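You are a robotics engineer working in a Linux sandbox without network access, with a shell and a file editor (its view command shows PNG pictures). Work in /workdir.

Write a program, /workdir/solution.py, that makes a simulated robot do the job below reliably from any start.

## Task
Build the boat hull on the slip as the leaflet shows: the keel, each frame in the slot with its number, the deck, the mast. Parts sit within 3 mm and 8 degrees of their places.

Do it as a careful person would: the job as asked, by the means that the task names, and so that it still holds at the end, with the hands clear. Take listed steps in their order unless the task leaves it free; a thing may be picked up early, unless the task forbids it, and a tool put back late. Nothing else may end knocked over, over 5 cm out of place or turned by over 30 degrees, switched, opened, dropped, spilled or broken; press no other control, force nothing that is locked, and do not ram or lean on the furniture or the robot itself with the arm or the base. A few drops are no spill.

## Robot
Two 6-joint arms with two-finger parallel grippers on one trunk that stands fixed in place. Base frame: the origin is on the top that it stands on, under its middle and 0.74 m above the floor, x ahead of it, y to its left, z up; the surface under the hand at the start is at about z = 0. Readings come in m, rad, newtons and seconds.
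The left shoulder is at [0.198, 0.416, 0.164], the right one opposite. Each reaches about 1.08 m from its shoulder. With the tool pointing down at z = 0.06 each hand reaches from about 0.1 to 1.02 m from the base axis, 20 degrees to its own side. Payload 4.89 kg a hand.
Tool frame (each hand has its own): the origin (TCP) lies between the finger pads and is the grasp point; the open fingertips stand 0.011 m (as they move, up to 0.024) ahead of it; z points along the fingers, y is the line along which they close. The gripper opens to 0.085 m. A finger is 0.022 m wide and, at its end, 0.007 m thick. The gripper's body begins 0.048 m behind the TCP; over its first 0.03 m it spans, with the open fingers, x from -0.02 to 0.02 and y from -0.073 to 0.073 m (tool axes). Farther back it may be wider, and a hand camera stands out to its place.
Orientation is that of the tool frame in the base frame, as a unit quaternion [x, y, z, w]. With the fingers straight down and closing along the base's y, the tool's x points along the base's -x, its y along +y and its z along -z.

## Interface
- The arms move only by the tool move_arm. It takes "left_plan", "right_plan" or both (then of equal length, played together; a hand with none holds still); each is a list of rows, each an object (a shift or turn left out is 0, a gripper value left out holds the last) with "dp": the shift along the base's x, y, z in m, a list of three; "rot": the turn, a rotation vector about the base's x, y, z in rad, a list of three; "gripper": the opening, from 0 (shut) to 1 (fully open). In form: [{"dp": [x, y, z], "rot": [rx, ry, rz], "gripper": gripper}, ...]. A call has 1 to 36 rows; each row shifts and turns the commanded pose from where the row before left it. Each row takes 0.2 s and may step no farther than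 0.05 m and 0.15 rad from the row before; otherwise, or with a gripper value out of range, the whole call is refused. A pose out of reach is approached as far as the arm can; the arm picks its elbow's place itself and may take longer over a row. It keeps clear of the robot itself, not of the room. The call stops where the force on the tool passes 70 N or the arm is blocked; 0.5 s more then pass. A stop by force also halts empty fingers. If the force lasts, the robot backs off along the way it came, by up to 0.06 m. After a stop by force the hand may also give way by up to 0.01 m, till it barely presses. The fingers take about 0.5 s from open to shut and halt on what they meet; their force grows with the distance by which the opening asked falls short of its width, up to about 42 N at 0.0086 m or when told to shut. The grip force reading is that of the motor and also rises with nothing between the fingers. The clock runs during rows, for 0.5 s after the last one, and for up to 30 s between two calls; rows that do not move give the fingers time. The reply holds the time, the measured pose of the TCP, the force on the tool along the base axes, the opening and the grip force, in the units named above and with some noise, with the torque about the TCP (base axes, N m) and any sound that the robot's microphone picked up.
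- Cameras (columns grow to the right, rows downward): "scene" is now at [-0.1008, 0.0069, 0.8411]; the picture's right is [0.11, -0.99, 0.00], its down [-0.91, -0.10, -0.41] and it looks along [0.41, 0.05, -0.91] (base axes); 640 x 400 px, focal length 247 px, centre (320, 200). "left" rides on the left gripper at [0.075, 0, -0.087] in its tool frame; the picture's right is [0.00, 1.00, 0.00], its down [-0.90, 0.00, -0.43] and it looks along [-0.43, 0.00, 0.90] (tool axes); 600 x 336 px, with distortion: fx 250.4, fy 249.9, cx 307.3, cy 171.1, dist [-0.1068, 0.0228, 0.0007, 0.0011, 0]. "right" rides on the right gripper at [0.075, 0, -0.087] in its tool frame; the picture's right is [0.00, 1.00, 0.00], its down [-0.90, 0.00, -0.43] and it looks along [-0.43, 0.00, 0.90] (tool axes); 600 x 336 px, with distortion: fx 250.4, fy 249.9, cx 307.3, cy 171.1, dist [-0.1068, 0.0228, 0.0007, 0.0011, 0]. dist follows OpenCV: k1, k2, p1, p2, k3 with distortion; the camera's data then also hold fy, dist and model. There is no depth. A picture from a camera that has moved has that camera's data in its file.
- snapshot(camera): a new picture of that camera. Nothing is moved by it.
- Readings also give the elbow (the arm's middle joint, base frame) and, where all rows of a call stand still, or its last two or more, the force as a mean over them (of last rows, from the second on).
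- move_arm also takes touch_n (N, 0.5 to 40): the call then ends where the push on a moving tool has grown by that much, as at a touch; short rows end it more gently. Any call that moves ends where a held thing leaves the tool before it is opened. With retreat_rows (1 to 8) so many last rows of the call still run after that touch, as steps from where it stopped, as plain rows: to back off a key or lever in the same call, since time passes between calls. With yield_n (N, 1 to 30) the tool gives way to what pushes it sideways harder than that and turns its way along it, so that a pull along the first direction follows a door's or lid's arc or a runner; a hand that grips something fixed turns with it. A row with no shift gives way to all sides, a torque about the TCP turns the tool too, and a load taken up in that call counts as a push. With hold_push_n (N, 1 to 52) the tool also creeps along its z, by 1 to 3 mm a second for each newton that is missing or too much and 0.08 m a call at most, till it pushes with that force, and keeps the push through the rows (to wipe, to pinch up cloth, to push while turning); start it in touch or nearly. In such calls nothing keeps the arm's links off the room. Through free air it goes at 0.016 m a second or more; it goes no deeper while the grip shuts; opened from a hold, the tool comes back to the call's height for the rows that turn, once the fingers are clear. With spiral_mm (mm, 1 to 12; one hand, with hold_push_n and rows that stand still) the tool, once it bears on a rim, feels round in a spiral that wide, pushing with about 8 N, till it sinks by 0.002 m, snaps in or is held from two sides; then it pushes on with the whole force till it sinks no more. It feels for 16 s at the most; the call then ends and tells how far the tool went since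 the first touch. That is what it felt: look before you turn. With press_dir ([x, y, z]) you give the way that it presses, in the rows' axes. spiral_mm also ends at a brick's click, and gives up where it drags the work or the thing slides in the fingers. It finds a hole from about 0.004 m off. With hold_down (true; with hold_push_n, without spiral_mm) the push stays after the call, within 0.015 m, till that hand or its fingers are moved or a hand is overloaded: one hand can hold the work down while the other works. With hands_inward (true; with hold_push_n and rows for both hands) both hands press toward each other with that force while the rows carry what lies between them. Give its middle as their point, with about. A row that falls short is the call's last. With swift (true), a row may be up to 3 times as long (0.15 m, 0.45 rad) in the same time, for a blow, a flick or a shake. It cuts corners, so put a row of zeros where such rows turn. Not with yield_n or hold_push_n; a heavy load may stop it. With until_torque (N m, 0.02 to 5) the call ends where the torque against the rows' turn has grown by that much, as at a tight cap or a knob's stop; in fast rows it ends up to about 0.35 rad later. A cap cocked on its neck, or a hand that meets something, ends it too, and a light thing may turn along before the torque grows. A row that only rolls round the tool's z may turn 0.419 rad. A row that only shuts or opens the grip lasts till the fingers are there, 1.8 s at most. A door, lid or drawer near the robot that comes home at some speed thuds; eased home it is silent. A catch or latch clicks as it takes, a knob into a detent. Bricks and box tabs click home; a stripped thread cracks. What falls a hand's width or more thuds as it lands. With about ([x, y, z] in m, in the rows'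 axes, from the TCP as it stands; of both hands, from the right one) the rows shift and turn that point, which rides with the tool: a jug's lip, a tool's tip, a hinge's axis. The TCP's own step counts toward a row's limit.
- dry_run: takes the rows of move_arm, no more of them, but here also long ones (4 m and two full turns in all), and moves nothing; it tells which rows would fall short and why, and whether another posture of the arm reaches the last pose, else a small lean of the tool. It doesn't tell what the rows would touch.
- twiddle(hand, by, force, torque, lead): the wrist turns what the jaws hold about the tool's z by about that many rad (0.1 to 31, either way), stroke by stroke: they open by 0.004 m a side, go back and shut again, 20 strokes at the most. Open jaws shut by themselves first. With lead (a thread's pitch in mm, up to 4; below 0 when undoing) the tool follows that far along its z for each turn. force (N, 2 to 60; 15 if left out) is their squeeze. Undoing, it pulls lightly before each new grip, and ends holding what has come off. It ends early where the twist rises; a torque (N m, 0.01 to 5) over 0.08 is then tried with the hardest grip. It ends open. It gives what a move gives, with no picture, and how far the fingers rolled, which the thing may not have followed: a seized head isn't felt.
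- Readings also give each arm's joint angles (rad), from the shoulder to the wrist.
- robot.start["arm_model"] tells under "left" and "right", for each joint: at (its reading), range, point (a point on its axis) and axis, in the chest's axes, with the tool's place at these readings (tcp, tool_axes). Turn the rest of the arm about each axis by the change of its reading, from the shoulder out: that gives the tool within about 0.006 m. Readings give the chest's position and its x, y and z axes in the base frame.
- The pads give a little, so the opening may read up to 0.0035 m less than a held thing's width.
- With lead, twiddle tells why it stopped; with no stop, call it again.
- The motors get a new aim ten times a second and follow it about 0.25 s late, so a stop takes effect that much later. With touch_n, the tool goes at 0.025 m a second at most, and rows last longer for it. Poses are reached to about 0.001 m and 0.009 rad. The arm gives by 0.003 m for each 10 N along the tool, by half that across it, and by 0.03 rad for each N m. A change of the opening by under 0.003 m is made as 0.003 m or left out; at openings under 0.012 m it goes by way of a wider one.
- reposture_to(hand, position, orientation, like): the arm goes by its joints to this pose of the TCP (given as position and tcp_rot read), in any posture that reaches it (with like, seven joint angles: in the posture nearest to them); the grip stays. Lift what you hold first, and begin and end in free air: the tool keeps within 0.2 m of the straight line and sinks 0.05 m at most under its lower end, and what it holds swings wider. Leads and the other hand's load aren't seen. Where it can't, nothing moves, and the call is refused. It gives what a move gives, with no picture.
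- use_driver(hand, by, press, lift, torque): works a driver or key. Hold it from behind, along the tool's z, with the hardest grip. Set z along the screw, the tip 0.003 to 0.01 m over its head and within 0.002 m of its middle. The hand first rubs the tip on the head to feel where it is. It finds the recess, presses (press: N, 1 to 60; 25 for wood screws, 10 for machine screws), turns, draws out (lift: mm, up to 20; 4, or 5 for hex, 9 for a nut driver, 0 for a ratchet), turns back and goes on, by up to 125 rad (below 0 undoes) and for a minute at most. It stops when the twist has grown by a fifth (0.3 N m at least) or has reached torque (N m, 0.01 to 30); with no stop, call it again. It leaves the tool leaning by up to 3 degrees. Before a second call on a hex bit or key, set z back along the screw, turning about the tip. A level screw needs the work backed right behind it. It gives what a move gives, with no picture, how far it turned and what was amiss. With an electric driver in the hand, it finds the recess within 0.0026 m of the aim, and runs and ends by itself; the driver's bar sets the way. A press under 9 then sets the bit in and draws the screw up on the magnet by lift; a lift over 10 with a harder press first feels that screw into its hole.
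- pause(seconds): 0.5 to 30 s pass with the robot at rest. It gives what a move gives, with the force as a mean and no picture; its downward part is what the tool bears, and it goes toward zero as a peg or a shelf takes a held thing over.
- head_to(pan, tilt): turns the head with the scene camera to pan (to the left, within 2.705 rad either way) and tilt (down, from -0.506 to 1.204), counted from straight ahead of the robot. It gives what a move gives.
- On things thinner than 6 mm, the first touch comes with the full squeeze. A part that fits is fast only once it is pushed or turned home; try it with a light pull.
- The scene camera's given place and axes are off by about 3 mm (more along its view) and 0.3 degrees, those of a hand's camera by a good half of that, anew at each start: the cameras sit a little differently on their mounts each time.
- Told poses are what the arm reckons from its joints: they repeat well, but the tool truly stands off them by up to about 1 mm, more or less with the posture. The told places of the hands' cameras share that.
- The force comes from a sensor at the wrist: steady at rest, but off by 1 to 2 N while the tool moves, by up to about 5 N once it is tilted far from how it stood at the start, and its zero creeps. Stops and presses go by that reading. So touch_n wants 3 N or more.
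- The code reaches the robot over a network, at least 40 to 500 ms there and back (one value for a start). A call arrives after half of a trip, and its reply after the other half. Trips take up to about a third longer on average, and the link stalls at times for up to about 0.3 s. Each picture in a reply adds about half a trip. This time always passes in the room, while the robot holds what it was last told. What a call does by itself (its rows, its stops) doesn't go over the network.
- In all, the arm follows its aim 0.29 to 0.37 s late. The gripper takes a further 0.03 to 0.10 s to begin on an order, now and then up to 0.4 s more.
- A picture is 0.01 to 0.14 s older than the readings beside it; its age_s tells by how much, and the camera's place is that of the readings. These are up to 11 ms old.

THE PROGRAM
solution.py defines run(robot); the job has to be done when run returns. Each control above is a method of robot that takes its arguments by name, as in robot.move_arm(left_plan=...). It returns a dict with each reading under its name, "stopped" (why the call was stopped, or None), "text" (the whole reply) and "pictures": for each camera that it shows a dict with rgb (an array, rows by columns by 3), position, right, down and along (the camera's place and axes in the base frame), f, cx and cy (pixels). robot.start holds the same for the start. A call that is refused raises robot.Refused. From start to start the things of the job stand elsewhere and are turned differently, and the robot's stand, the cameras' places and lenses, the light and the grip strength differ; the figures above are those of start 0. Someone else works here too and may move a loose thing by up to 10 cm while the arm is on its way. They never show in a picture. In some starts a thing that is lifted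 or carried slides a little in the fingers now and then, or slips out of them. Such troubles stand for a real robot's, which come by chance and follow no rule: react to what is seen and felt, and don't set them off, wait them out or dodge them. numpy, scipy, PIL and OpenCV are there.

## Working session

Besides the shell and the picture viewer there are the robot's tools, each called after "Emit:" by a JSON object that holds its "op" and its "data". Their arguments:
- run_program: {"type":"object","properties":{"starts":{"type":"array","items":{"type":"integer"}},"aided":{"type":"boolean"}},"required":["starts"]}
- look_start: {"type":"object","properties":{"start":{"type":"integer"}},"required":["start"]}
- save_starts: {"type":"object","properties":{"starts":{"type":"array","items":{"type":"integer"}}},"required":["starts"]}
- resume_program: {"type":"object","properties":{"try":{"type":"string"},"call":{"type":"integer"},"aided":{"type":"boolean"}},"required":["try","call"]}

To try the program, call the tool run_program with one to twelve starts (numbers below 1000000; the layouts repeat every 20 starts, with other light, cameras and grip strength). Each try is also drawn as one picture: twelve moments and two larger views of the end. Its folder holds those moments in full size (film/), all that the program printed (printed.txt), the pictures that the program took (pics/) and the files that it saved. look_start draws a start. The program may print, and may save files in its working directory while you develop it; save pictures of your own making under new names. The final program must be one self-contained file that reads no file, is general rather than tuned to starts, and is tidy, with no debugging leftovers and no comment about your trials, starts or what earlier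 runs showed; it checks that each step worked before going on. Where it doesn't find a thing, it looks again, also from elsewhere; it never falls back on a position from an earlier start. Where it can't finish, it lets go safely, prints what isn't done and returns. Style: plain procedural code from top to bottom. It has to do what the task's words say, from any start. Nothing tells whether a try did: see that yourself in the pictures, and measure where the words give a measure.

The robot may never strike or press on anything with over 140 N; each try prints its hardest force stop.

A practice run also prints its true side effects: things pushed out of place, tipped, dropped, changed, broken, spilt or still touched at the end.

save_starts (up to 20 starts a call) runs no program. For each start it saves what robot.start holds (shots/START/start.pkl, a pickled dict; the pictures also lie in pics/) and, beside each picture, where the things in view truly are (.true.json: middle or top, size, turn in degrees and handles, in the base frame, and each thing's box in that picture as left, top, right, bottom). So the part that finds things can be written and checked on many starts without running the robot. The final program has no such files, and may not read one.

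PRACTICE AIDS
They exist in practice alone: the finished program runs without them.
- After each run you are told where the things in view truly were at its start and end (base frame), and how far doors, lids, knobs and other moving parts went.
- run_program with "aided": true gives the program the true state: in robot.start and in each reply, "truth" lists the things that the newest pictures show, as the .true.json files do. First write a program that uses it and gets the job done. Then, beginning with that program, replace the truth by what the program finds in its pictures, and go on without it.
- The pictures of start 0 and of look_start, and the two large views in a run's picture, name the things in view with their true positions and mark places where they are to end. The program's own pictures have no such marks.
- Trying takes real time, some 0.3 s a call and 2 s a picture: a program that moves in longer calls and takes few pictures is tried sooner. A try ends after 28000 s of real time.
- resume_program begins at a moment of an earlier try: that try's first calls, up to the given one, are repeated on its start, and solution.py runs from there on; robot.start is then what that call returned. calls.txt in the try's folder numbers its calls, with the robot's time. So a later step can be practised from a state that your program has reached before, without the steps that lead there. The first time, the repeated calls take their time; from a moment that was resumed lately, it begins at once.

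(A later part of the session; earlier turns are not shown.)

```bash
cd /workdir && cat src/c_motion.py src/d_grips.py
```

```text
# ---------------------------------------------------------------- the arms' reach, and what is in their way

ARM = {hand: {"tool": np.eye(4), "gap": FULL_GAP, "part": None, "hold": None} for hand in HANDS}
SHELF = 0.72  # the arms stay lower than this, under the wall shelf
DOWN = pose(pitch=np.pi)
WRIST_BACK, WRIST_ASIDE, WRIST_LINK = 0.242, 0.134, 0.1
UPPER_ARM, FOREARM, SHOULDER_HEIGHT = 0.425, 0.392, 0.164
HAND_BALLS = [(0, 0, -0.262), (0, 0, -0.19), (0, 0, -0.14), (0.06, 0, -0.105), (-0.02, 0, -0.105), (0, 0.03, -0.06),
              (0, -0.03, -0.06), (0, 0, -0.01)]
RADII = np.repeat([0.07, 0.06, 0.055, 0.04, 0.045, 0.04], [2, 3, 11, 15, 2, 5])
HOUSING = 0.082  # things that stand on the bench are kept this far from the axis of the shoulder
SHOULDER, UPPER, LIMB, GRIPPER = slice(2, 5), slice(0, 14), slice(0, 32), slice(29, None)  # parts of the row of balls
CAMERA = pose(0.075, 0, -0.087, pitch=-0.443)  # on the tool; it looks along its z


def known_world():
    """Every thing's pose, with the parts that the hands hold."""
    world = dict(WHERE)
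    world.update({arm["part"]: arm["tool"] @ arm["hold"] for arm in ARM.values() if arm["part"]})
    return world


def arm_axes(hand, heading):
    """The foot of the arm, the way that it points, and the side to which its shoulder and wrist stand out."""
    ahead = np.array([np.cos(heading), np.sin(heading), 0])
    return np.array([0.06, 0.42 * SIDE[hand], 0]), ahead, SIDE[hand] * np.cross(ahead, UP)


def posture(hand, tool):
    """The tool's pose in the arm's own terms: heading, radius, height, pitch, lean and roll."""
    x, y, _ = apply(tool, (0, 0, -WRIST_BACK)) - arm_axes(hand, 0)[0]
    radius = np.sqrt(max(x * x + y * y - WRIST_ASIDE ** 2, 0))
    heading = np.arctan2(y, x) + SIDE[hand] * np.arctan2(WRIST_ASIDE, radius)
    turn = (pose(yaw=-heading) @ tool @ DOWN)[:3, :3]
    return np.array([heading, radius, tool[2, 3], np.arctan2(turn[0, 2], turn[2, 2]),
                     np.arcsin(np.clip(-turn[1, 2], -1, 1)), np.arctan2(turn[1, 0], turn[1, 1])])


def tool_at(hand, state):
    foot, ahead, aside = arm_axes(hand, state[0])
    tool = pose(yaw=state[0], pitch=state[3], roll=state[4]) @ pose(yaw=state[5]) @ DOWN
    tool[:3, 3] = foot + state[1] * ahead + WRIST_ASIDE * aside + WRIST_BACK * tool[:3, 2]
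    tool[2, 3] = state[2]
    return tool


def links(hand, tool):
    """The middles of the balls that make up the arm and the hand, and the posture; None where it is out of reach."""
    state = posture(hand, tool)
    foot, ahead, aside = arm_axes(hand, state[0])
    wrist = apply(tool, (0, 0, -WRIST_BACK))
    bend = wrist - WRIST_LINK * (np.cos(state[3]) * ahead - np.sin(state[3]) * UP)
    shoulder = foot + SHOULDER_HEIGHT * UP
    out, up = (bend - shoulder) @ ahead, (bend - shoulder) @ UP
    span = np.hypot(out, up)
    if not 0.13 < span < 0.8 or state[1] < 0.03 or abs(state[4]) > 1.2 or abs(state[5]) > 2.95 or abs(state[0]) > 2.8:
        return None
    slope = np.arctan2(up, out) + np.arccos((UPPER_ARM ** 2 + span ** 2 - FOREARM ** 2) / (2 * UPPER_ARM * span))
    elbow = shoulder + UPPER_ARM * (np.cos(slope) * ahead + np.sin(slope) * UP)
    end = shoulder + out * ahead + up * UP
    runs = ((foot + 0.075 * UP, shoulder, 2), (shoulder + 0.05 * aside, shoulder + 0.158 * aside, 3),
            (shoulder + 0.138 * aside, elbow + 0.138 * aside, 9), (elbow + 0.03 * aside, elbow + 0.09 * aside, 2),
            (elbow, end, 9), (end + 0.04 * aside, bend, 3), ((bend + wrist) / 2, wrist, 2))
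    balls = [np.linspace(*run) for run in runs] + [apply(tool, HAND_BALLS)]
    return np.vstack(balls), state


def gaps_between(balls, part, other_balls, other_part):
    """The least distance between a part of one arm and a part of another, or of the same."""
    between = np.linalg.norm(balls[part, None] - other_balls[other_part], axis=2)
    return (between - RADII[part, None] - RADII[other_part]).min()


def strain(hand, tool):
    """How awkward the pose is for the arm: 0 when easy, infinite when out of reach or into the robot itself."""
    arm = links(hand, tool)
    if arm is None:
        return np.inf
    balls, state = arm
    room = min(gaps_between(balls, GRIPPER, balls, UPPER), (np.linalg.norm(balls[:, :2], axis=1) - RADII).min() - 0.04)
    if room < 0:
        return np.inf
    return 20 * max(0.04 - room, 0) + max(abs(state[5]) - 2.5, 0) + max(abs(state[4]) - 0.8, 0)


def box_corners(boxes):
    return np.array([corner for box in boxes for corner in itertools.product(box[0:2], box[2:4], box[4:6])])


def hand_cloud(gap):
    """Points on the hand's surface, in the tool frame."""
    grids = [np.meshgrid(*[np.linspace(low, high, 2 + int((high - low) / 9)) for low, high in box.reshape(3, 2)])
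             for box in hand_boxes(gap)]
    return np.vstack([np.stack(grid, -1).reshape(-1, 3) for grid in grids]) * MM


def distance_to_boxes(points, boxes):
    low, high = boxes[:, 0::2], boxes[:, 1::2]
    points = points[((points > low.min(0) - 0.03) & (points < high.max(0) + 0.03)).all(1)][:, None]
    outside = np.maximum(low - points, points - high)
    return (np.linalg.norm(np.maximum(outside, 0), axis=2) + np.minimum(outside.max(2), 0)).min(initial=0.03)


def padded_boxes(gap):
    """The hand's boxes in m, with some more room round all but the fingers."""
    boxes = hand_boxes(gap)
    boxes[4:] += np.outer([1.5, 1.5, 3, 5, 5], [-1, 1] * 3)
    return boxes * MM


def obstacles(hand, without=(), other_tool=None, other_hand=True):
    """What this hand and its load must keep clear of: a cloud of points, and the other arm, where it is or will be."""
    other = ARM[OTHER[hand]]
    tool = other["tool"] if other_tool is None else other_tool
    clouds = [apply(place, SHAPE[name]["cloud"]) for name, place in WHERE.items() if name not in without]
    if other_hand:
        clouds += [apply(tool, points) for points in (hand_cloud(other["gap"]), load_of(OTHER[hand])) if points is not None]
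    cloud, arm = np.vstack(clouds + [[(0, 0, -1)]]), other_hand and links(OTHER[hand], tool)
    return {"cloud": cloud, "tree": cKDTree(cloud), "arm": arm[0] if arm else np.full((len(RADII), 3), -1.0)}


def room_at(points):
    """How far the points are from the bench top, from its sides, from what stands at its back, and from the shelf."""
    x, y, z = points.T
    back = np.minimum(np.interp(y, ROOM["y"], ROOM["far"]) + 0.7 * z, ROOM["far"].max())
    return np.minimum.reduce([z, SHELF - z, y - ROOM["sides"][0], ROOM["sides"][1] - y, 0.8 * (back - x)])


def clearance(hand, tool, gap, others, load=None):
    """The least distance, up to 0.03 m, of the hand, its arm and its load (points in the tool frame) from all else."""
    arm = links(hand, tool)
    if arm is None:
        return -1
    balls, boxes = arm[0], padded_boxes(gap)
    corners = apply(tool, box_corners(boxes))
    near = others["cloud"][others["cloud"][:, 2] > corners[:, 2].min() - 0.03]
    to_things = others["tree"].query(balls[LIMB], distance_upper_bound=0.11)[0]
    distances = [distance_to_boxes(apply(inv(tool), near), boxes), room_at(corners).min(),
                 (room_at(balls) - RADII)[LIMB][2:].min() - 0.01,
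                 (to_things - RADII[LIMB])[2:].min() - 5 * MM, 5 * (to_things[SHOULDER].min() - HOUSING),
                 gaps_between(balls, LIMB, others["arm"], slice(None)) - 0.015,
                 gaps_between(balls, GRIPPER, others["arm"], LIMB) - 0.015]
    if load is not None:
        points = apply(tool, load)
        distances += [room_at(points).min(), others["tree"].query(points, distance_upper_bound=0.04)[0].min() - 2 * MM]
        for limb, part in ((balls, UPPER), (others["arm"], LIMB)):
            distances.append((np.linalg.norm(points[:, None] - limb[part], axis=2) - RADII[part]).min() - 0.01)
    return min(distances)


def load_of(hand):
    arm = ARM[hand]
    return apply(arm["hold"], SHAPE[arm["part"]]["cloud"][::3]) if arm["part"] else None


def effort(one, other):
    """The size of a move, in rows at full speed."""
    step = untwist(inv(one) @ other)
    return max(np.linalg.norm(step[:3]) / 0.04, np.linalg.norm(step[3:]) / 0.125)


def path_through(hand, states):
    """Tool poses, about half a row apart, through these postures."""
    path = [tool_at(hand, states[0])]
    for one, other in zip(states, states[1:]):
        count = int(max(2 * effort(tool_at(hand, one), tool_at(hand, other)), 16 * abs(other[5] - one[5]))) + 1
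        path += [tool_at(hand, state) for state in np.linspace(one, other, count + 1)[1:]]
    return path


def ways(hand, start, goal):
    """Paths from start to goal: the direct one, ones that rise, swing wide or roll early or late, then random ones."""
    first, last = posture(hand, start), posture(hand, goal)
    yield path_through(hand, [first, last])
    for rise, bulge, rolled in sorted(itertools.product((0, 0.025, 0.05, 0.09, 0.14, 0.2), (0, 0.07, -0.05), (0.5, 0, 1)),
                                      key=lambda way: way[0] + 0.6 * abs(way[1]) + 0.05 * abs(way[2] - 0.5)):
        up, down = first.copy(), last.copy()
        up[2] = down[2] = max(first[2], last[2]) + rise
        middle = (up + down) / 2 + (0, bulge, 0, 0, 0, (rolled - 0.5) * (last[5] - first[5]))
        yield path_through(hand, [first, up, middle, down, last])
    for size in np.linspace(0.3, 1.3, 250):
        detours = size * (RANDOM.normal(size=(2, 6)) * (0.3, 0.07, 0.05, 0.3, 0.3, 0.4) + (0, 0, 0.06, 0, 0, 0))
        yield path_through(hand, [first, first + detours[0], last + detours[1], last])


# ---------------------------------------------------------------- moving

def note(reply):
    for hand, arm in ARM.items():
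        arm["tool"] = rigid(Rotation.from_quat(reply[hand + "_tcp_rot"]).as_matrix(), reply[hand + "_position"])
        arm["gap"] = max(reply[hand + "_finger_gap"], 0.0)


def rows_along(path):
    return [{"dp": (other[:3, 3] - one[:3, 3]).tolist(), "rot": untwist(other @ inv(one))[3:].tolist()}
            for one, other in zip(path, path[1:])]


def in_reach(robot, hand, path):
    """Whether the robot itself finds that the hand can follow the path, which begins where the hand is."""
    picked = np.unique(np.linspace(0, len(path) - 1, 20).round().astype(int))
    try:
        text = robot.dry_run(**{hand + "_plan": rows_along([path[index] for index in picked])})["text"]
    except robot.Refused as refusal:
        log("dry refused", refusal)
        return False
    log("dry", hand, np.round(path[-1][:3, 3], 3), text[:200]) if "fall short" in text else None
    return "fall short" not in text


def play(robot, hand, rows, **options):
    """Runs the rows. Returns whether they all ran, and the part in the hand, if any, is still there."""
    arm, stopped = ARM[hand], None
    for begin in range(0, len(rows), 36):
        try:
            reply = robot.move_arm(**{hand + "_plan": rows[begin:begin + 36]}, **options)
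        except robot.Refused as refusal:
            print("A move of the %s hand was refused: %s" % (hand, refusal))
            return False
        note(reply)
        stopped = reply["stopped"]
        if stopped:
            break
    if arm["part"] and (arm["gap"] < 2 * MM or "left the tool" in str(stopped)):
        print("The %s slipped out of the %s hand." % (arm["part"], hand))
        LOST[arm["part"]] = (arm["tool"] @ arm["hold"])[:3, 3]
        arm["part"] = None
        note(robot.pause(seconds=1))
        return False
    return not stopped


def follow(robot, hand, path, gap=None, speed=1.0, **options):
    """Takes the hand along the path, starting and ending gently."""
    along = np.r_[0, np.cumsum([effort(one, other) + 1e-9 for one, other in zip(path, path[1:])])]
    count = int(along[-1] / speed) + 2 if along[-1] > 0.3 else 1
    pace = np.minimum(np.minimum(np.arange(count), np.arange(count)[::-1]) + 0.5, 1)
    poses = [path[0]]
    for index in np.interp(np.cumsum(pace) / pace.sum() * along[-1], along, np.arange(len(path))):
        before = min(int(index), len(path) - 2)
        poses.append(path[before] @ twist((index - before) * untwist(inv(path[before]) @ path[before + 1])))
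    rows = rows_along(poses) + [{}]
    if gap is not None:
        rows[0]["gripper"] = min(gap / FULL_GAP, 1.0)
    return play(robot, hand, rows, **options)


def slide(robot, hand, shift, speed=0.6, **options):
    """Moves the hand in a straight line."""
    tool = ARM[hand]["tool"]
    return follow(robot, hand, [tool, shifted(tool, shift)], speed=speed, **options)


def set_gap(robot, hand, gap):
    return play(robot, hand, [{"gripper": min(gap / FULL_GAP, 1.0)}])


def find_way(robot, hand, goal, gap, margin):
    """The first path to the goal that keeps the margin, or less of it near its ends. None where there is none."""
    start, others, load = ARM[hand]["tool"], obstacles(hand), load_of(hand)
    start_room, goal_room = (clearance(hand, tool, gap, others, load) for tool in (start, goal))
    refused = 0
    for path in ways(hand, start, goal):
        gone = np.r_[0, np.cumsum([0.04 * effort(one, other) for one, other in zip(path, path[1:])])]
        wanted = np.minimum(np.minimum(start_room + 0.15 * gone, goal_room + 0.15 * (gone[-1] - gone)), margin) - 2 * MM
        if all(clearance(hand, path[index], gap, others, load) >= wanted[index] and strain(hand, path[index]) < np.inf
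               for index in RANDOM.permutation(len(path))):
            if in_reach(robot, hand, path):
                return path
            refused += 1
            if refused == 6:
                break
    log("no way", hand, np.round(goal[:3, 3], 3), "start room %.3f goal room %.3f" % (start_room, goal_room))
    return None


def travel(robot, hand, goal, gap=None, margin=0.015):
    """Takes the hand to the goal; where it meets something, it goes back a little. Returns whether it got there."""
    arm, part = ARM[hand], ARM[hand]["part"]
    path = find_way(robot, hand, goal, max(arm["gap"], gap or 0), margin)
    if path and follow(robot, hand, path, gap):
        return effort(arm["tool"], goal) < 0.25
    if path and arm["part"] == part:
        reached = int(np.argmin([effort(arm["tool"], tool) for tool in path]))
        follow(robot, hand, [arm["tool"]] + path[max(reached - 4, 0):reached + 1][::-1], speed=0.5)
    return False


def park(robot, hand):
    """Takes an empty hand out of the way, high over its own side; not so far while unseen things may meet its shoulder."""
    others = obstacles(hand)
    for x, y, z in ((0.4, 0.36 if WHERE else 0.29, 0.33), (0.4, 0.3, 0.33), (0.42, 0.24, 0.35), (0.45, 0.18, 0.36)):
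        goal = pose(x, y * SIDE[hand], z, pitch=0.3) @ DOWN
        if clearance(hand, goal, FULL_GAP, others) > 0.018 and (
                effort(ARM[hand]["tool"], goal) < 0.25 or travel(robot, hand, goal, FULL_GAP)):
            return True
    return False


# ---------------------------------------------------------------- ways to hold each part

X, Y, Z = np.eye(3)


def grips_at(contact, closing, approach, width, depth, cost, leans=(0,), spare=18):
    """Grips on two faces width apart (mm) round the contact point, with the fingertips going depth past it.

    The tool comes along approach, leaning about the closing axis, with its camera on either side.
    """
    grips = []
    for lean, side in itertools.product(leans, (1, -1)):
        along = Rotation.from_rotvec(lean * closing).apply(approach)
        axes = np.array([np.cross(side * closing, along), side * closing, along]).T
        place = np.array(contact) * MM + along * (depth * MM - tip_reach(width * MM))
        grips.append({"tool": rigid(axes, place), "width": width * MM, "gap": min((width + spare) * MM, FULL_GAP),
                      "cost": cost + 0.8 * abs(lean)})
    return grips


def edge_grips(contact, closing, width, cost):
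    """Grips across a plate from either of its faces, for a plate that lies."""
    return [grip for side in (1, -1) for depth, extra in ((9, 0), (6, 0.15), (4, 0.3), (2.3, 0.5), (1.2, 0.9))
            for grip in grips_at(contact, closing, side * Y, width, depth, cost + extra, spare=14)
            + grips_at(contact, closing, side * Y, width, depth - 2, cost + extra + 0.3, (-0.3, 0.3), spare=14)]


def keel_grips():
    grips = []
    for x, cost in ((-31, 0), (57, 0.6), (-75, 0.6)):
        grips += grips_at((x, 0, 56), Y, -Z, 6, 30, cost) + grips_at((x, 0, 44), Y, -Z, 6, 12, cost + 0.2, (-0.5, 0.5))
        grips += grips_at((x, 0, 56), Y, -Z, 6, 18, cost + 0.4)
    for x, cost in ((-75, 0.8), (57, 0.9), (-31, 0.8)):
        grips += edge_grips((x, 0, 28), Z, 56, cost)
    return grips


def frame_grips(width):
    half = width / 2
    grips = grips_at((0, 0, 60), Y, -Z, 6, 18, 0) + grips_at((0, 0, 52), Y, -Z, 6, 7, 0.2, (-0.4, 0.4))
    for side in (1, -1):
        for x, cost in ((17, 0.5), (24, 0.6)):
            grips += grips_at((side * x, 0, 60), Y, -Z, 6, 29, cost) if x + 8 < half else []
        grips += grips_at((side * (half - 8), 0, 50), Y, -Z, 6, 10, 0.7, side * np.array([0, 0.4, 0.8, 1.2]))
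        grips += grips_at((side * (half - 4), 0, 52), Y, -Z, 6, 6, 0.9, side * np.array([0.4, 0.8, 1.2]))
        grips += grips_at((side * half, 0, 35), Y, -side * X, 6, 14, 1.2, (0, 0.6, -0.6))
    grips += grips_at((0, 0, 0), Y, Z, 6, 22, 1.4)
    if width <= 80:
        grips += grips_at((0, 0, 50), X, -Z, width, 10, 0.9 + width / 100, (0, -0.35, 0.35, -0.7, 0.7), spare=12)
        grips += edge_grips((0, 0, 47), X, width, 0.4 + width / 100)
    for x in (0, -0.13 * width, 0.13 * width):
        grips += edge_grips((x, 0, 30), Z, 60, 1 + abs(x) / 100)
    return grips


def deck_grips():
    grips = []
    for x, cost in ((-25, 0), (-55, 0.4)):
        grips += grips_at((x, 0, 25), Y, -Z, 40, 18, cost, spare=24) + grips_at((x, 0, 25), Y, -Z, 40, 11, cost + 0.5)
        grips += grips_at((x, 0, 23), Y, -Z, 40, 11, cost + 0.3, (-0.8, -0.4, 0.4, 0.8), spare=24)
    for x, width in ((-105, 70), (62, 70)):
        for side in (1, -1):
            grips += grips_at((x, 0, 2), Y, side * Z, width, 8, 1.5, (0, -0.5, 0.5, -0.9, 0.9))
    for side in (1, -1):
        grips += grips_at((25, side * 45, 2), Z, -side * Y, 4, 20, 1.2, (0, -0.6, 0.6))
    return grips


def mast_grips():
    grips = []
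    for turn in likenesses("mast")[:6]:
        closing = turn[:3, 1]
        grips += grips_at((0, 0, 150), closing, -Z, 8.4, 15, 0, spare=22)
        for z, cost in ((150, 0.2), (115, 0.3), (80, 0.8)):
            grips += grips_at((0, 0, z), closing, -Z, 9, 8, cost, (-0.8, -0.4, 0.4, 0.8), spare=22)
            grips += grips_at((0, 0, z), closing, -Z, 9, -2, cost + 0.5, (-0.9, 0.9), spare=22)
            grips += grips_at((0, 0, z), closing, -Z, 9, 3, cost + 0.2, (-np.pi / 2, np.pi / 2), spare=22)
    return grips


def usable(name, grips):
    """The grips in which nothing but the pads meets the part, the best first."""
    return sorted((grip for grip in grips if distance_to_boxes(apply(inv(grip["tool"]), SHAPE[name]["cloud"]),
                                                               hand_boxes(grip["gap"]) * MM) > MM),
                  key=lambda grip: grip["cost"])


GRIPS = {"keel": keel_grips(), "deck": deck_grips(), "mast": mast_grips()}
GRIPS.update({name: frame_grips(width) for name, width in zip(FRAMES, FRAME_WIDTH)})
GRIPS = {name: usable(name, grips) for name, grips in GRIPS.items()}

# How far above its seat each part may first meet something, where it may catch, and from where it drops in by itself.
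ENTRY = {"keel": 0.038, "deck": 0.009, "mast": 0.055, **dict.fromkeys(FRAMES, 0.04)}
CATCH = {"keel": 0.012, "deck": 0.006, "mast": 0.024, **dict.fromkeys(FRAMES, 0.018)}
ENGAGED = {name: 0.5 * height for name, height in CATCH.items()}
HOVER = 0.025
BACK_OFF = 0.05
RELEASE = 0.009


def seat_of(name, world):
    base, place = SEAT[name]
    return world[base] @ place


def middle_of(name, world):
    return world[name] @ pose(*SHAPE[name]["middle"])


def backed(tool, distance=BACK_OFF):
    return tool @ pose(z=-distance)


def cost_to_reach(hand, tool, gaps, others):
    """The strain of closing in on this pose along the fingers; infinite where something is in the way."""
    cost = max(strain(hand, tool), strain(hand, backed(tool)))
    clear = cost < np.inf and all(clearance(hand, tool, gap, others) > 0.4 * MM for gap in gaps) and all(
        clearance(hand, backed(tool, distance), gaps[-1], others) > MM for distance in (0.02, BACK_OFF))
    return cost if clear else np.inf


def ways_to_seat(hand, name, hold, width, others):
    """The turns of the part in its seat with which this hold can put it there, as (cost, turn), the best first."""
    options = []
    for turn in likenesses(name):
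        tool = seat_of(name, WHERE) @ turn @ inv(hold)
        above = shifted(tool, (ENTRY[name] + HOVER) * UP)
        if tool[2, 2] < -0.3 and strain(hand, above) < np.inf:
            cost = cost_to_reach(hand, tool, (width + RELEASE,), others) + 0.06 * abs(posture(hand, tool)[5])
            if cost < np.inf and clearance(hand, above, width, others) > 5 * MM:
                options.append((cost, turn))
    return sorted(options, key=lambda option: option[0])


def second_grips(hand, name, hold, gap, others):
    """The grips by which this hand could take the part from the other's hold, and seat it, as (cost, grip)."""
    giver = apply(inv(hold), hand_cloud(gap))
    options = []
    for index, grip in enumerate(GRIPS[name]):
        cosine = grip["tool"][:3, 2] @ hold[2, :3]
        if grip["tool"][2, 2] < -0.3 and -0.6 < cosine < 0.5 and all(
                distance_to_boxes(apply(inv(backed(grip["tool"], distance)), giver), padded_boxes(grip["gap"])) > 2 * MM
                for distance in (0, 0.025)):
            if (hand, index) not in others:
                others[hand, index] = ways_to_seat(hand, name, inv(grip["tool"]), grip["width"], others)
            options += [(grip["cost"] + cost, grip) for cost, _ in others[hand, index][:1]]
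    return sorted(options, key=lambda option: option[0])


def ways_to_take(name):
    """Hands and grips that can take the part where it is and get it to its seat, the best first."""
    others = obstacles("left", (name,), other_hand=False)
    takes = []
    for hand, grip in itertools.product(HANDS, GRIPS[name]):
        tool = WHERE[name] @ grip["tool"]
        if tool[2, 2] < -0.3:
            cost = grip["cost"] + cost_to_reach(hand, tool, (grip["width"], grip["gap"]), others)
            cost += 0.5 * (1 + tool[2, 2]) - 0.5 * SIDE[hand] * tool[1, 3] + 0.06 * abs(posture(hand, tool)[5])
            takes += [(cost, hand, grip)] if cost < np.inf else []
    takes.sort(key=lambda take: take[0])
    options = []
    for cost, hand, grip in takes[:60]:
        seats = ways_to_seat(hand, name, inv(grip["tool"]), grip["width"], others)
        options += [(cost + seat[0], hand, grip) for seat in seats[:1]]
    for cost, hand, grip in takes[:0 if len(options) > 3 else 24]:
        seconds = second_grips(OTHER[hand], name, inv(grip["tool"]), grip["width"] + 0.014, others)
        options += [(cost + 1.5 + second[0], hand, grip) for second in seconds[:1]]
    log("takes", len(takes), "options", len(options))
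    return [option[1:] for option in sorted(options, key=lambda option: option[0])]


def ways_out(name, others):
    """Level shifts that would take a lying part into the open, with the least rubbing on other things first."""
    cloud = apply(WHERE[name], SHAPE[name]["cloud"][::2])
    from_above, options = cKDTree(others["cloud"][:, :2]), []
    for angle, length in itertools.product(np.arange(16) * np.pi / 8, (0.04, 0.07, 0.1, 0.14)):
        shift = length * np.array([np.cos(angle), np.sin(angle), 0])
        passed = cloud + np.arange(0.005, length, 0.005)[:, None, None] * unit(shift) + 1.5 * MM * UP
        rubbing = (others["tree"].query(passed, distance_upper_bound=3 * MM)[0] < 1).sum() / len(cloud)
        end = (cloud + shift) * (1, 1, 0)
        room = min(from_above.query(end[:, :2])[0].min(), room_at(end + 0.04 * UP).min(), end[:, 0].min() - 0.1, 0.035)
        options.append((3 * rubbing + 5 * length - 50 * room, shift))
    return [shift for _, shift in sorted(options, key=lambda option: option[0])]


def ways_to_drag(name):
    """Hands, poses that set their shut fingertips on a part, and the shifts that then draw it out, the best first."""
    others = obstacles("left", (name,), other_hand=False)
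    cloud, middle = apply(WHERE[name], SHAPE[name]["cloud"]), middle_of(name, WHERE)[:3, 3]
    around = cKDTree(cloud[:, :2]).query_ball_point(cloud[:, :2], 0.009)
    tops = [point for point, near in zip(cloud, around) if cloud[near, 2].max() < point[2] + 3.5 * MM]
    spots, options = [], []
    for point in sorted(tops, key=lambda top: np.linalg.norm(top - middle)):
        spots += [point] if all(np.linalg.norm(point - spot) > 0.011 for spot in spots) else []
    for (rank, shift), spot, lean, roll, hand in itertools.product(
            enumerate(ways_out(name, others)[:5]), spots[:14], (0, 0.35, 0.7), np.arange(4) * np.pi / 2, HANDS):
        tool = pose(yaw=np.arctan2(shift[1], shift[0]), pitch=lean) @ pose(yaw=roll) @ DOWN
        tips = apply(tool, box_corners(hand_boxes(0)[:2]) * MM)
        tool[:3, 3] = spot - tips[tips[:, 2] < tips[:, 2].min() + MM].mean(0)
        cost = strain(hand, tool) + 0.25 * rank + 25 * np.linalg.norm(spot - middle) + 0.5 * lean
        options += [(cost + 0.1 * abs(posture(hand, tool)[5]), hand, tool, shift)] if cost < np.inf else []
    for _, hand, tool, shift in sorted(options, key=lambda option: option[0]):
        if cost_to_reach(hand, tool, (0,), others) < np.inf and all(
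                clearance(hand, shifted(tool, share * shift), 0, others) > MM for share in (0.1, 0.3, 0.6, 1)):
            yield hand, tool, shift
```

```bash
cd /workdir && sed -n 1,330p src/e_job.py
```

```text
# ---------------------------------------------------------------- looking

BASES = ("slip", "rack", "board")
RIDES = {}  # the base that a part stands on
GOOD = 0.55  # a model that fits worse than this is not where the thing is
SURE = 0.7  # a part that was searched for has to fit this well from near by
ON_BENCH = spread_of((4, 4, 0.2), (0.08, 0.08, 1.5))
IN_PLACE = spread_of((1.5, 1.5, 0.3), (0.15, 0.15, 0.5))
HELD_FAST = spread_of((1.2, 0.5, 0.6), (0.8, 1, 0.7))
HELD_SLID = spread_of((2, 0.6, 2), (1, 2.5, 0.8))
HELD_ANYHOW = spread_of((4, 0.7, 6), (1.2, 3.5, 1))
ANYHOW = spread_of(4, 3)


def look(robot, hand):
    picture = robot.snapshot(camera=hand)["pictures"][hand]
    return develop(picture, hand, {name: (arm["tool"], arm["gap"]) for name, arm in ARM.items()})


def look_at(robot, hand, focus, earlier=(), axis=None, elevation=0.95, distance=0.25, other_tool=None):
    """Takes the empty hand where it sees the focus, from another side than in the earlier views, and looks.

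    It looks about along the axis, if one is given, and leaves room for the other hand to go on to other_tool.
    Returns a list with the view, or an empty one.
    """
    others, later, options = obstacles(hand), obstacles(hand, other_tool=other_tool), []
    for azimuth, steeper, farther in itertools.product(np.arange(18) * 20 * DEG, (0, 0.25, 0.5), (0, 0.05, 0.11)):
        rise = elevation + steeper
        ray = np.array([np.cos(azimuth) * np.cos(rise), np.sin(azimuth) * np.cos(rise), np.sin(rise)])
        tool = pose(yaw=azimuth + np.pi, pitch=rise - 1.27) @ DOWN
        tool[:3, 3] = focus + (distance + farther) * ray - tool[:3, :3] @ CAMERA[:3, 3]
        cost = strain(hand, tool) + 2 * steeper + 8 * farther + 0.02 * effort(ARM[hand]["tool"], tool)
        cost += sum(12 * max(ray @ unit(view["told"][:3, 3] - focus) - 0.7, 0) for view in earlier)
        if axis is not None:
            cost += 3 * abs(abs(unit(ray[:2]) @ unit(axis[:2])) - 0.93)
        if cost < np.inf:
            sight = focus + np.outer(np.linspace(0.04, distance, 16), ray)
            options.append((cost + 0.3 * (others["tree"].query(sight)[0] < 0.012).sum(), tool))
    clear = (tool for _, tool in sorted(options, key=lambda option: option[0])
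             if all(clearance(hand, tool, FULL_GAP, each) > 0.018 for each in (others, later)))
    for tool in itertools.islice(clear, 6):
        if travel(robot, hand, tool, FULL_GAP):
            return [look(robot, hand)]
    return []


def look_over_bench(robot, again=0):
    """Pictures of the whole bench by both hands; when it is done again, from somewhat other places."""
    views = []
    for hand in HANDS + HANDS[:1]:
        park(robot, hand)
    for hand in HANDS:
        for x, y, z, pitch in ((0.4, 0.12, 0.33, 0.44), (0.4, 0.22, 0.35, -0.25), (0.4, 0.29, 0.33, 0.3)):
            tool = pose(x + 0.04 * (again % 2), SIDE[hand] * y, z, 0.35 * ((again + 1) % 3 - 1), pitch)
            if travel(robot, hand, tool @ DOWN, FULL_GAP):
                views.append(look(robot, hand))
    return views


def measure_room(views):
    """Finds how far the free bench goes to both sides, and to the leaflet and the wall at its back."""
    xs, ys = np.arange(0.2, 0.9, 0.01), np.arange(-0.9, 0.9, 0.01)
    grid = np.stack(np.meshgrid(xs, ys, [0.0], indexing="ij"), -1)[:, :, 0]
    free, other = np.zeros(grid.shape[:2], bool), np.zeros(grid.shape[:2], bool)
    for view in views:
        at = pixels(view, apply(inv(eye(view)), grid))
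        bench = read(cv2.blur(evidence(view, WHERE)[..., 1], (3, 3)), at) * (read(draw(view, WHERE)["face"], at, FINE) == 0)
        free |= bench > 0.7
        other |= bench < -0.7
    blocked = cv2.morphologyEx((other & ~free).astype(np.uint8), cv2.MORPH_OPEN, np.ones((3, 3), np.uint8)) > 0
    walled = blocked[xs < 0.45].mean(0) > 0.6
    ROOM["sides"] = (ys[walled & (ys < -0.4)].max(initial=-0.9) + 0.015, ys[walled & (ys > 0.4)].min(initial=0.9) - 0.015)
    inside = (ys > ROOM["sides"][0]) & (ys < ROOM["sides"][1])
    far = np.where(blocked & (xs > 0.4)[:, None], xs[:, None], xs[-1]).min(0)[inside] - 0.01
    far = np.minimum(far, np.percentile(far, 75))
    ROOM["y"], ROOM["far"] = ys[inside], np.minimum(far, np.minimum(np.roll(far, 1), np.roll(far, -1)))
    log("room", np.round(ROOM["sides"], 2), np.round(ROOM["far"][::6], 2).tolist())


def with_riders(base):
    return [base] + [name for name in PARTS if RIDES.get(name) == base]


def level(base):
    """Takes it that the base, with what stands on it, lies flat on the bench."""
    x, y, _ = WHERE[base][:3, 3]
    change = pose(x, y, 0, np.arctan2(WHERE[base][1, 0], WHERE[base][0, 0])) @ inv(WHERE[base])
    WHERE.update({name: change @ WHERE[name] for name in with_riders(base)})


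def pooled(quality, names):
    """How well these things fit together, and by how much their edges speak for them in all."""
    fits, counts = np.array([quality[name] for name in names]).T
    return fits @ counts / max(counts.sum(), 1), np.maximum(fits - 0.35, 0) ** 2 @ counts


def rests(name, world):
    """Whether a part can lie like this: on the free bench or on another thing, and not sunk into the bench."""
    cloud = apply(world[name], SHAPE[name]["cloud"])
    under = np.vstack([apply(place, SHAPE[other]["cloud"]) for other, place in world.items() if other != name]
                      + [cloud * (1, 1, 0)])
    return (cloud[:, 2].min() > -6 * MM and cKDTree(under).query(cloud)[0].min() < 8 * MM
            and room_at(cloud.mean(0, keepdims=True) + 0.01 * UP)[0] > 0)


def best_fitting(views, names, places, candidates, spread):
    """Of the candidate poses of the first of names, the one that fits best, as (quality, poses of these things)."""
    best = (0, 0, {})
    for candidate in candidates:
        world = {**known_world(), **{name: candidate @ place for name, place in zip(names, places)}}
        world, quality = fit(views, world, [(names, middle_of(names[0], world), spread)], sweeps=(7,))
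        log("   candidate", names[0], np.round(middle_of(names[0], world)[:3, 3], 3), np.round(pooled(quality, names), 2).tolist(), off(names[0], world), names[0] in BASES or rests(names[0], world))
        if pooled(quality, names)[1] > best[1] and (names[0] in BASES or rests(names[0], world)):
            best = (*pooled(quality, names), {name: world[name] for name in names})
    return best[0], best[2]


def find_base(views, base):
    """Finds the slip, the rack or the board, with the parts that stand on it: where it was, or else anywhere."""
    names = with_riders(base)
    if base in WHERE:
        level(base)
        guesses, places = [WHERE[base]], [inv(WHERE[base]) @ WHERE[name] for name in names]
    else:
        guesses, places = [], [np.eye(4)] + [HOLDER[name] for name in names[1:]]
    quality, poses = best_fitting(views, names, places, guesses, ON_BENCH)
    if quality < SURE:
        rest = {name: place for name, place in known_world().items() if name not in names}
        found = search(names, places, views, rest, ((0.05, -0.65), (0.62, 0.65)), standing=0)
        quality, poses = best_fitting(views, names, places, guesses + found, ON_BENCH)
    if quality > GOOD:
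        WHERE.update(poses)
    return quality > GOOD


def find_part(views, name, near=None, reach=0.35, needed=GOOD):
    """Finds a part that may lie anyhow: near a point, or else anywhere on the bench."""
    guesses = [WHERE.pop(name)] if name in WHERE else []
    low, high = (0.03, ROOM["sides"][0]), (min(ROOM["far"].max(), 0.7), ROOM["sides"][1])
    zone = (low, high) if near is None else np.clip([near[:2] - reach, near[:2] + reach], low, high)
    found = search([name], [np.eye(4)], views, WHERE, zone)
    quality, poses = best_fitting(views, [name], [np.eye(4)], guesses + found, ANYHOW)
    if quality > needed:
        WHERE.update(poses)
    return quality > needed


def sort_frames(views):
    """Tells the frames in the rack apart by their widths: exchanges pairs while that makes them fit better."""
    def merit(world):
        return pooled(fit(views, world, [(FRAMES, world["rack"], spread_of(0.5, 0.2))], sweeps=())[1], FRAMES)[1]

    best = merit(WHERE)
    for _ in range(8):
        trials = [{**WHERE, one: WHERE[other], other: WHERE[one]} for one, other in itertools.combinations(FRAMES, 2)]
        merits = [merit(world) for world in trials]
        log("frames", round(best), np.round(merits))
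        if max(merits) <= best:
            break
        best = max(merits)
        WHERE.update(trials[np.argmax(merits)])


def take_stock(robot):
    """Finds everything on the bench, and how the cameras truly sit on the hands."""
    RIDES.update({"keel": "board", "mast": "board", **dict.fromkeys(FRAMES, "rack")})
    views = []
    for again in range(3):
        views += look_over_bench(robot, again)
        if all([find_base(views, base) for base in BASES]):
            break
    else:
        return False
    find_part(views, "deck")
    measure_room(views)
    rack_views = []
    for hand in HANDS:
        own = min(BASES[1:], key=lambda base: -SIDE[hand] * WHERE[base][1, 3])
        for base in ("slip", own):
            close = []
            for _ in range(2):
                close += look_at(robot, hand, middle_of(base, WHERE)[:3, 3], close, elevation=0.9, distance=0.27,
                                 axis=WHERE[base][:3, 1] if base == "rack" else None)
            views += close
            rack_views += close if base == "rack" else []
        park(robot, hand)
    for base in BASES:
        level(base)
    world, _ = fit(views, WHERE, [([base], WHERE[base], ON_BENCH) for base in BASES], (5,), calibrate=True)
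    WHERE.update({name: world[base] @ inv(WHERE[base]) @ WHERE[name] for base in BASES for name in with_riders(base)})
    log("mount", {hand: np.round(untwist(MOUNT[hand]) * 1000, 1).tolist() for hand in HANDS})
    sort_frames(rack_views or views)
    if not find_part(views, "deck"):
        LOST["deck"] = None
    log("stock", [(name, off(name, WHERE)) for name in WHERE])
    return True


def look_again(robot, again):
    """Searches for the lost parts, and checks that all else is where it was."""
    views = look_over_bench(robot, again)
    for base in BASES:
        find_base(views, base)
    for name, near in list(LOST.items()):
        if find_part(views, name, near) or near is not None and find_part(views, name):
            look_closely(robot, name)
    if not LOST:
        names = [name for name in PARTS if RIDES.get(name) != "slip" or "deck" not in with_riders("slip")]
        for name in names:
            _, quality = fit(views, WHERE, [([name], middle_of(name, WHERE), IN_PLACE)], sweeps=())
            log("   check", name, np.round(quality[name], 2).tolist())
            if quality[name][0] < 0.4 and quality[name][1] > 150:
                forget(name)


def forget(name):
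    LOST[name] = middle_of(name, WHERE)[:3, 3]
    RIDES.pop(name, None)
    del WHERE[name]
    for rider in with_riders("slip")[1:] if name == "keel" else ():
        forget(rider)


def look_closely(robot, name):
    """Settles how a part lies, from near by and from several sides."""
    focus, views = middle_of(name, WHERE)[:3, 3], []
    hand = "left" if focus[1] > 0 else "right"
    park(robot, OTHER[hand])
    for _ in range(3):
        views += look_at(robot, hand, focus, views, elevation=0.85, distance=0.2 if name in FRAMES else 0.26)
    if views and find_part(views, name, focus, 0.08 if name in FRAMES else 0.18, SURE):
        LOST.pop(name, None)
        RIDES.pop(name, None)
    else:
        LOST[name] = focus


def hull_bodies(doubt=1):
    """The slip with what is built in, and the play of the keel on the slip and of the deck on the keel, to be fitted."""
    level("slip")
    names = with_riders("slip")
    bodies = [(names, WHERE["slip"], doubt * IN_PLACE)]
    if "keel" in names:
        bodies.append((names[1:], WHERE["keel"], spread_of((0.4, 0.05, 0.05), (0.3, 0.02, 0.03))))
    if "deck" in names:
        bodies.append((["deck"], WHERE["deck"], spread_of(0.3, 0.15)))
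    return bodies


def weigh_guesses(views, name, guesses, pivot, with_hull=True):
    """Fits a part, and the hull with it, from several guesses: (pose, spread, sweeps, trust).

    Returns the world that fits best, counting the trust in its guess, and its qualities; None where none fits.
    """
    best = (0, None, None)
    for place, spread, sweeps, trust in guesses:
        hull = hull_bodies(max(sweeps[0] / 10, 1)) if with_hull else []
        world, quality = fit(views, {**WHERE, name: place}, [([name], pivot, spread)] + hull, sweeps)
        (part_fit, merit), hull_fit = pooled(quality, [name]), pooled(quality, hull[0][0])[0] if hull else 1
        log("      try", trust, np.round(quality[name], 2).tolist(), "hull %.2f merit %.1f" % (hull_fit, trust * merit * hull_fit), off(name, world, with_hull))
        if min(part_fit, hull_fit) > GOOD and trust * merit * hull_fit > best[0]:
            best = (trust * merit * hull_fit, world, quality)
    return best[1:]


def fit_held(views, hand, with_hull):
    """Finds how the hand holds its part, and where the hull is. Returns whether they fit.

    The part is taken to be as before, unless it fits clearly better slid down in the fingers, or shifted anyhow.
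    """
    arm = ARM[hand]
    name, place = arm["part"], arm["tool"] @ arm["hold"]
    slid = arm["tool"] @ shifted(arm["hold"], -7 * MM * arm["tool"][2, :3] * (1, 0, 1))
    if name == "mast":  # its knob, right before the holding hand's camera, would mislead
        views = [dict(view, nearest=0.105) for view in views]
    likely = [(place, HELD_FAST, (7,), 1), (slid, HELD_SLID, (8,), 0.88), (place, HELD_ANYHOW, (14, 6), 0.75)]
    world = (weigh_guesses(views, name, likely, arm["tool"], with_hull)[0]
             or weigh_guesses(views, name, [(place, 3 * HELD_ANYHOW, (30, 14, 6), 1)], arm["tool"], with_hull)[0])
    log("   held", name, world and (off(name, world, with_hull), "slid", np.round(untwist(inv(arm["tool"]) @ world[name] @ inv(arm["hold"]))[:3] / MM, 1).tolist()))
    if world:
        arm["hold"] = inv(arm["tool"]) @ world.pop(name)
        WHERE.update(world)
    return bool(world)


def measure_held(robot, hand, with_hull=True):
    return fit_held([look(robot, each) for each in HANDS], hand, with_hull)


def measure_lying(view, name):
    """Measures where exactly a part is, with its base if it stands on one. Returns whether it is about there."""
    bodies = [([name], middle_of(name, WHERE), spread_of((1.5, 1.5, 0.7), 0.8))]
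    if name in RIDES:
        level(RIDES[name])
        play = spread_of(0.4, 2.5) if name == "mast" else spread_of((1.5, 0.4, 0.2), (1, 0.3, 0.3))
        bodies = [(with_riders(RIDES[name]), WHERE[RIDES[name]], IN_PLACE), ([name], WHERE[name], play)]
    world, quality = fit([view], WHERE, bodies, sweeps=(8,))
    log("   before grip", np.round(quality[name], 2).tolist(), np.round(pooled(quality, bodies[0][0]), 2).tolist(), off(name, world))
    own, together = quality[name][0] if quality[name][1] > 50 else GOOD, pooled(quality, bodies[0][0])[0]
    there = min(own, together) > 0.5 and own + together > 2 * GOOD
    if there:
        WHERE.update(world)
    return there


def seat_error(name, world):
    """The shift and the turn by which the part's middle is off its seat, in the axes of the seat."""
    middle = pose(*SHAPE[name]["middle"])
    errors = [untwist(inv(seat_of(name, world) @ middle) @ world[name] @ turn @ middle) for turn in likenesses(name)]
    error = min(errors, key=lambda each: np.linalg.norm(each[3:]))
    return error * (1, 1, 1, 1, 1, name != "mast")


def seated(name, world):
    """Whether the part is in its seat: its middle in place, hardly turned, and none of its corners standing proud."""
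    error = seat_error(name, world)
    proud = error[2] + np.cross(error[3:], SHAPE[name]["edges"][:, 0] - SHAPE[name]["middle"])[:, 2].max()
    log("   seat error", name, np.round(error[:3] / MM, 1), np.round(error[3:] / DEG, 1), "proud %.1f" % (proud / MM))
    return np.abs(error[:3]).max() < 2.7 * MM and np.linalg.norm(error[3:]) < 4 * DEG and proud < 3.2 * MM


# ---------------------------------------------------------------- handling a part

FAILED = {}  # how often taking each part has failed
PASSED = {}  # how often each part has gone from hand to hand since it was taken up


def close_in(robot, hand, tool, grip):
```

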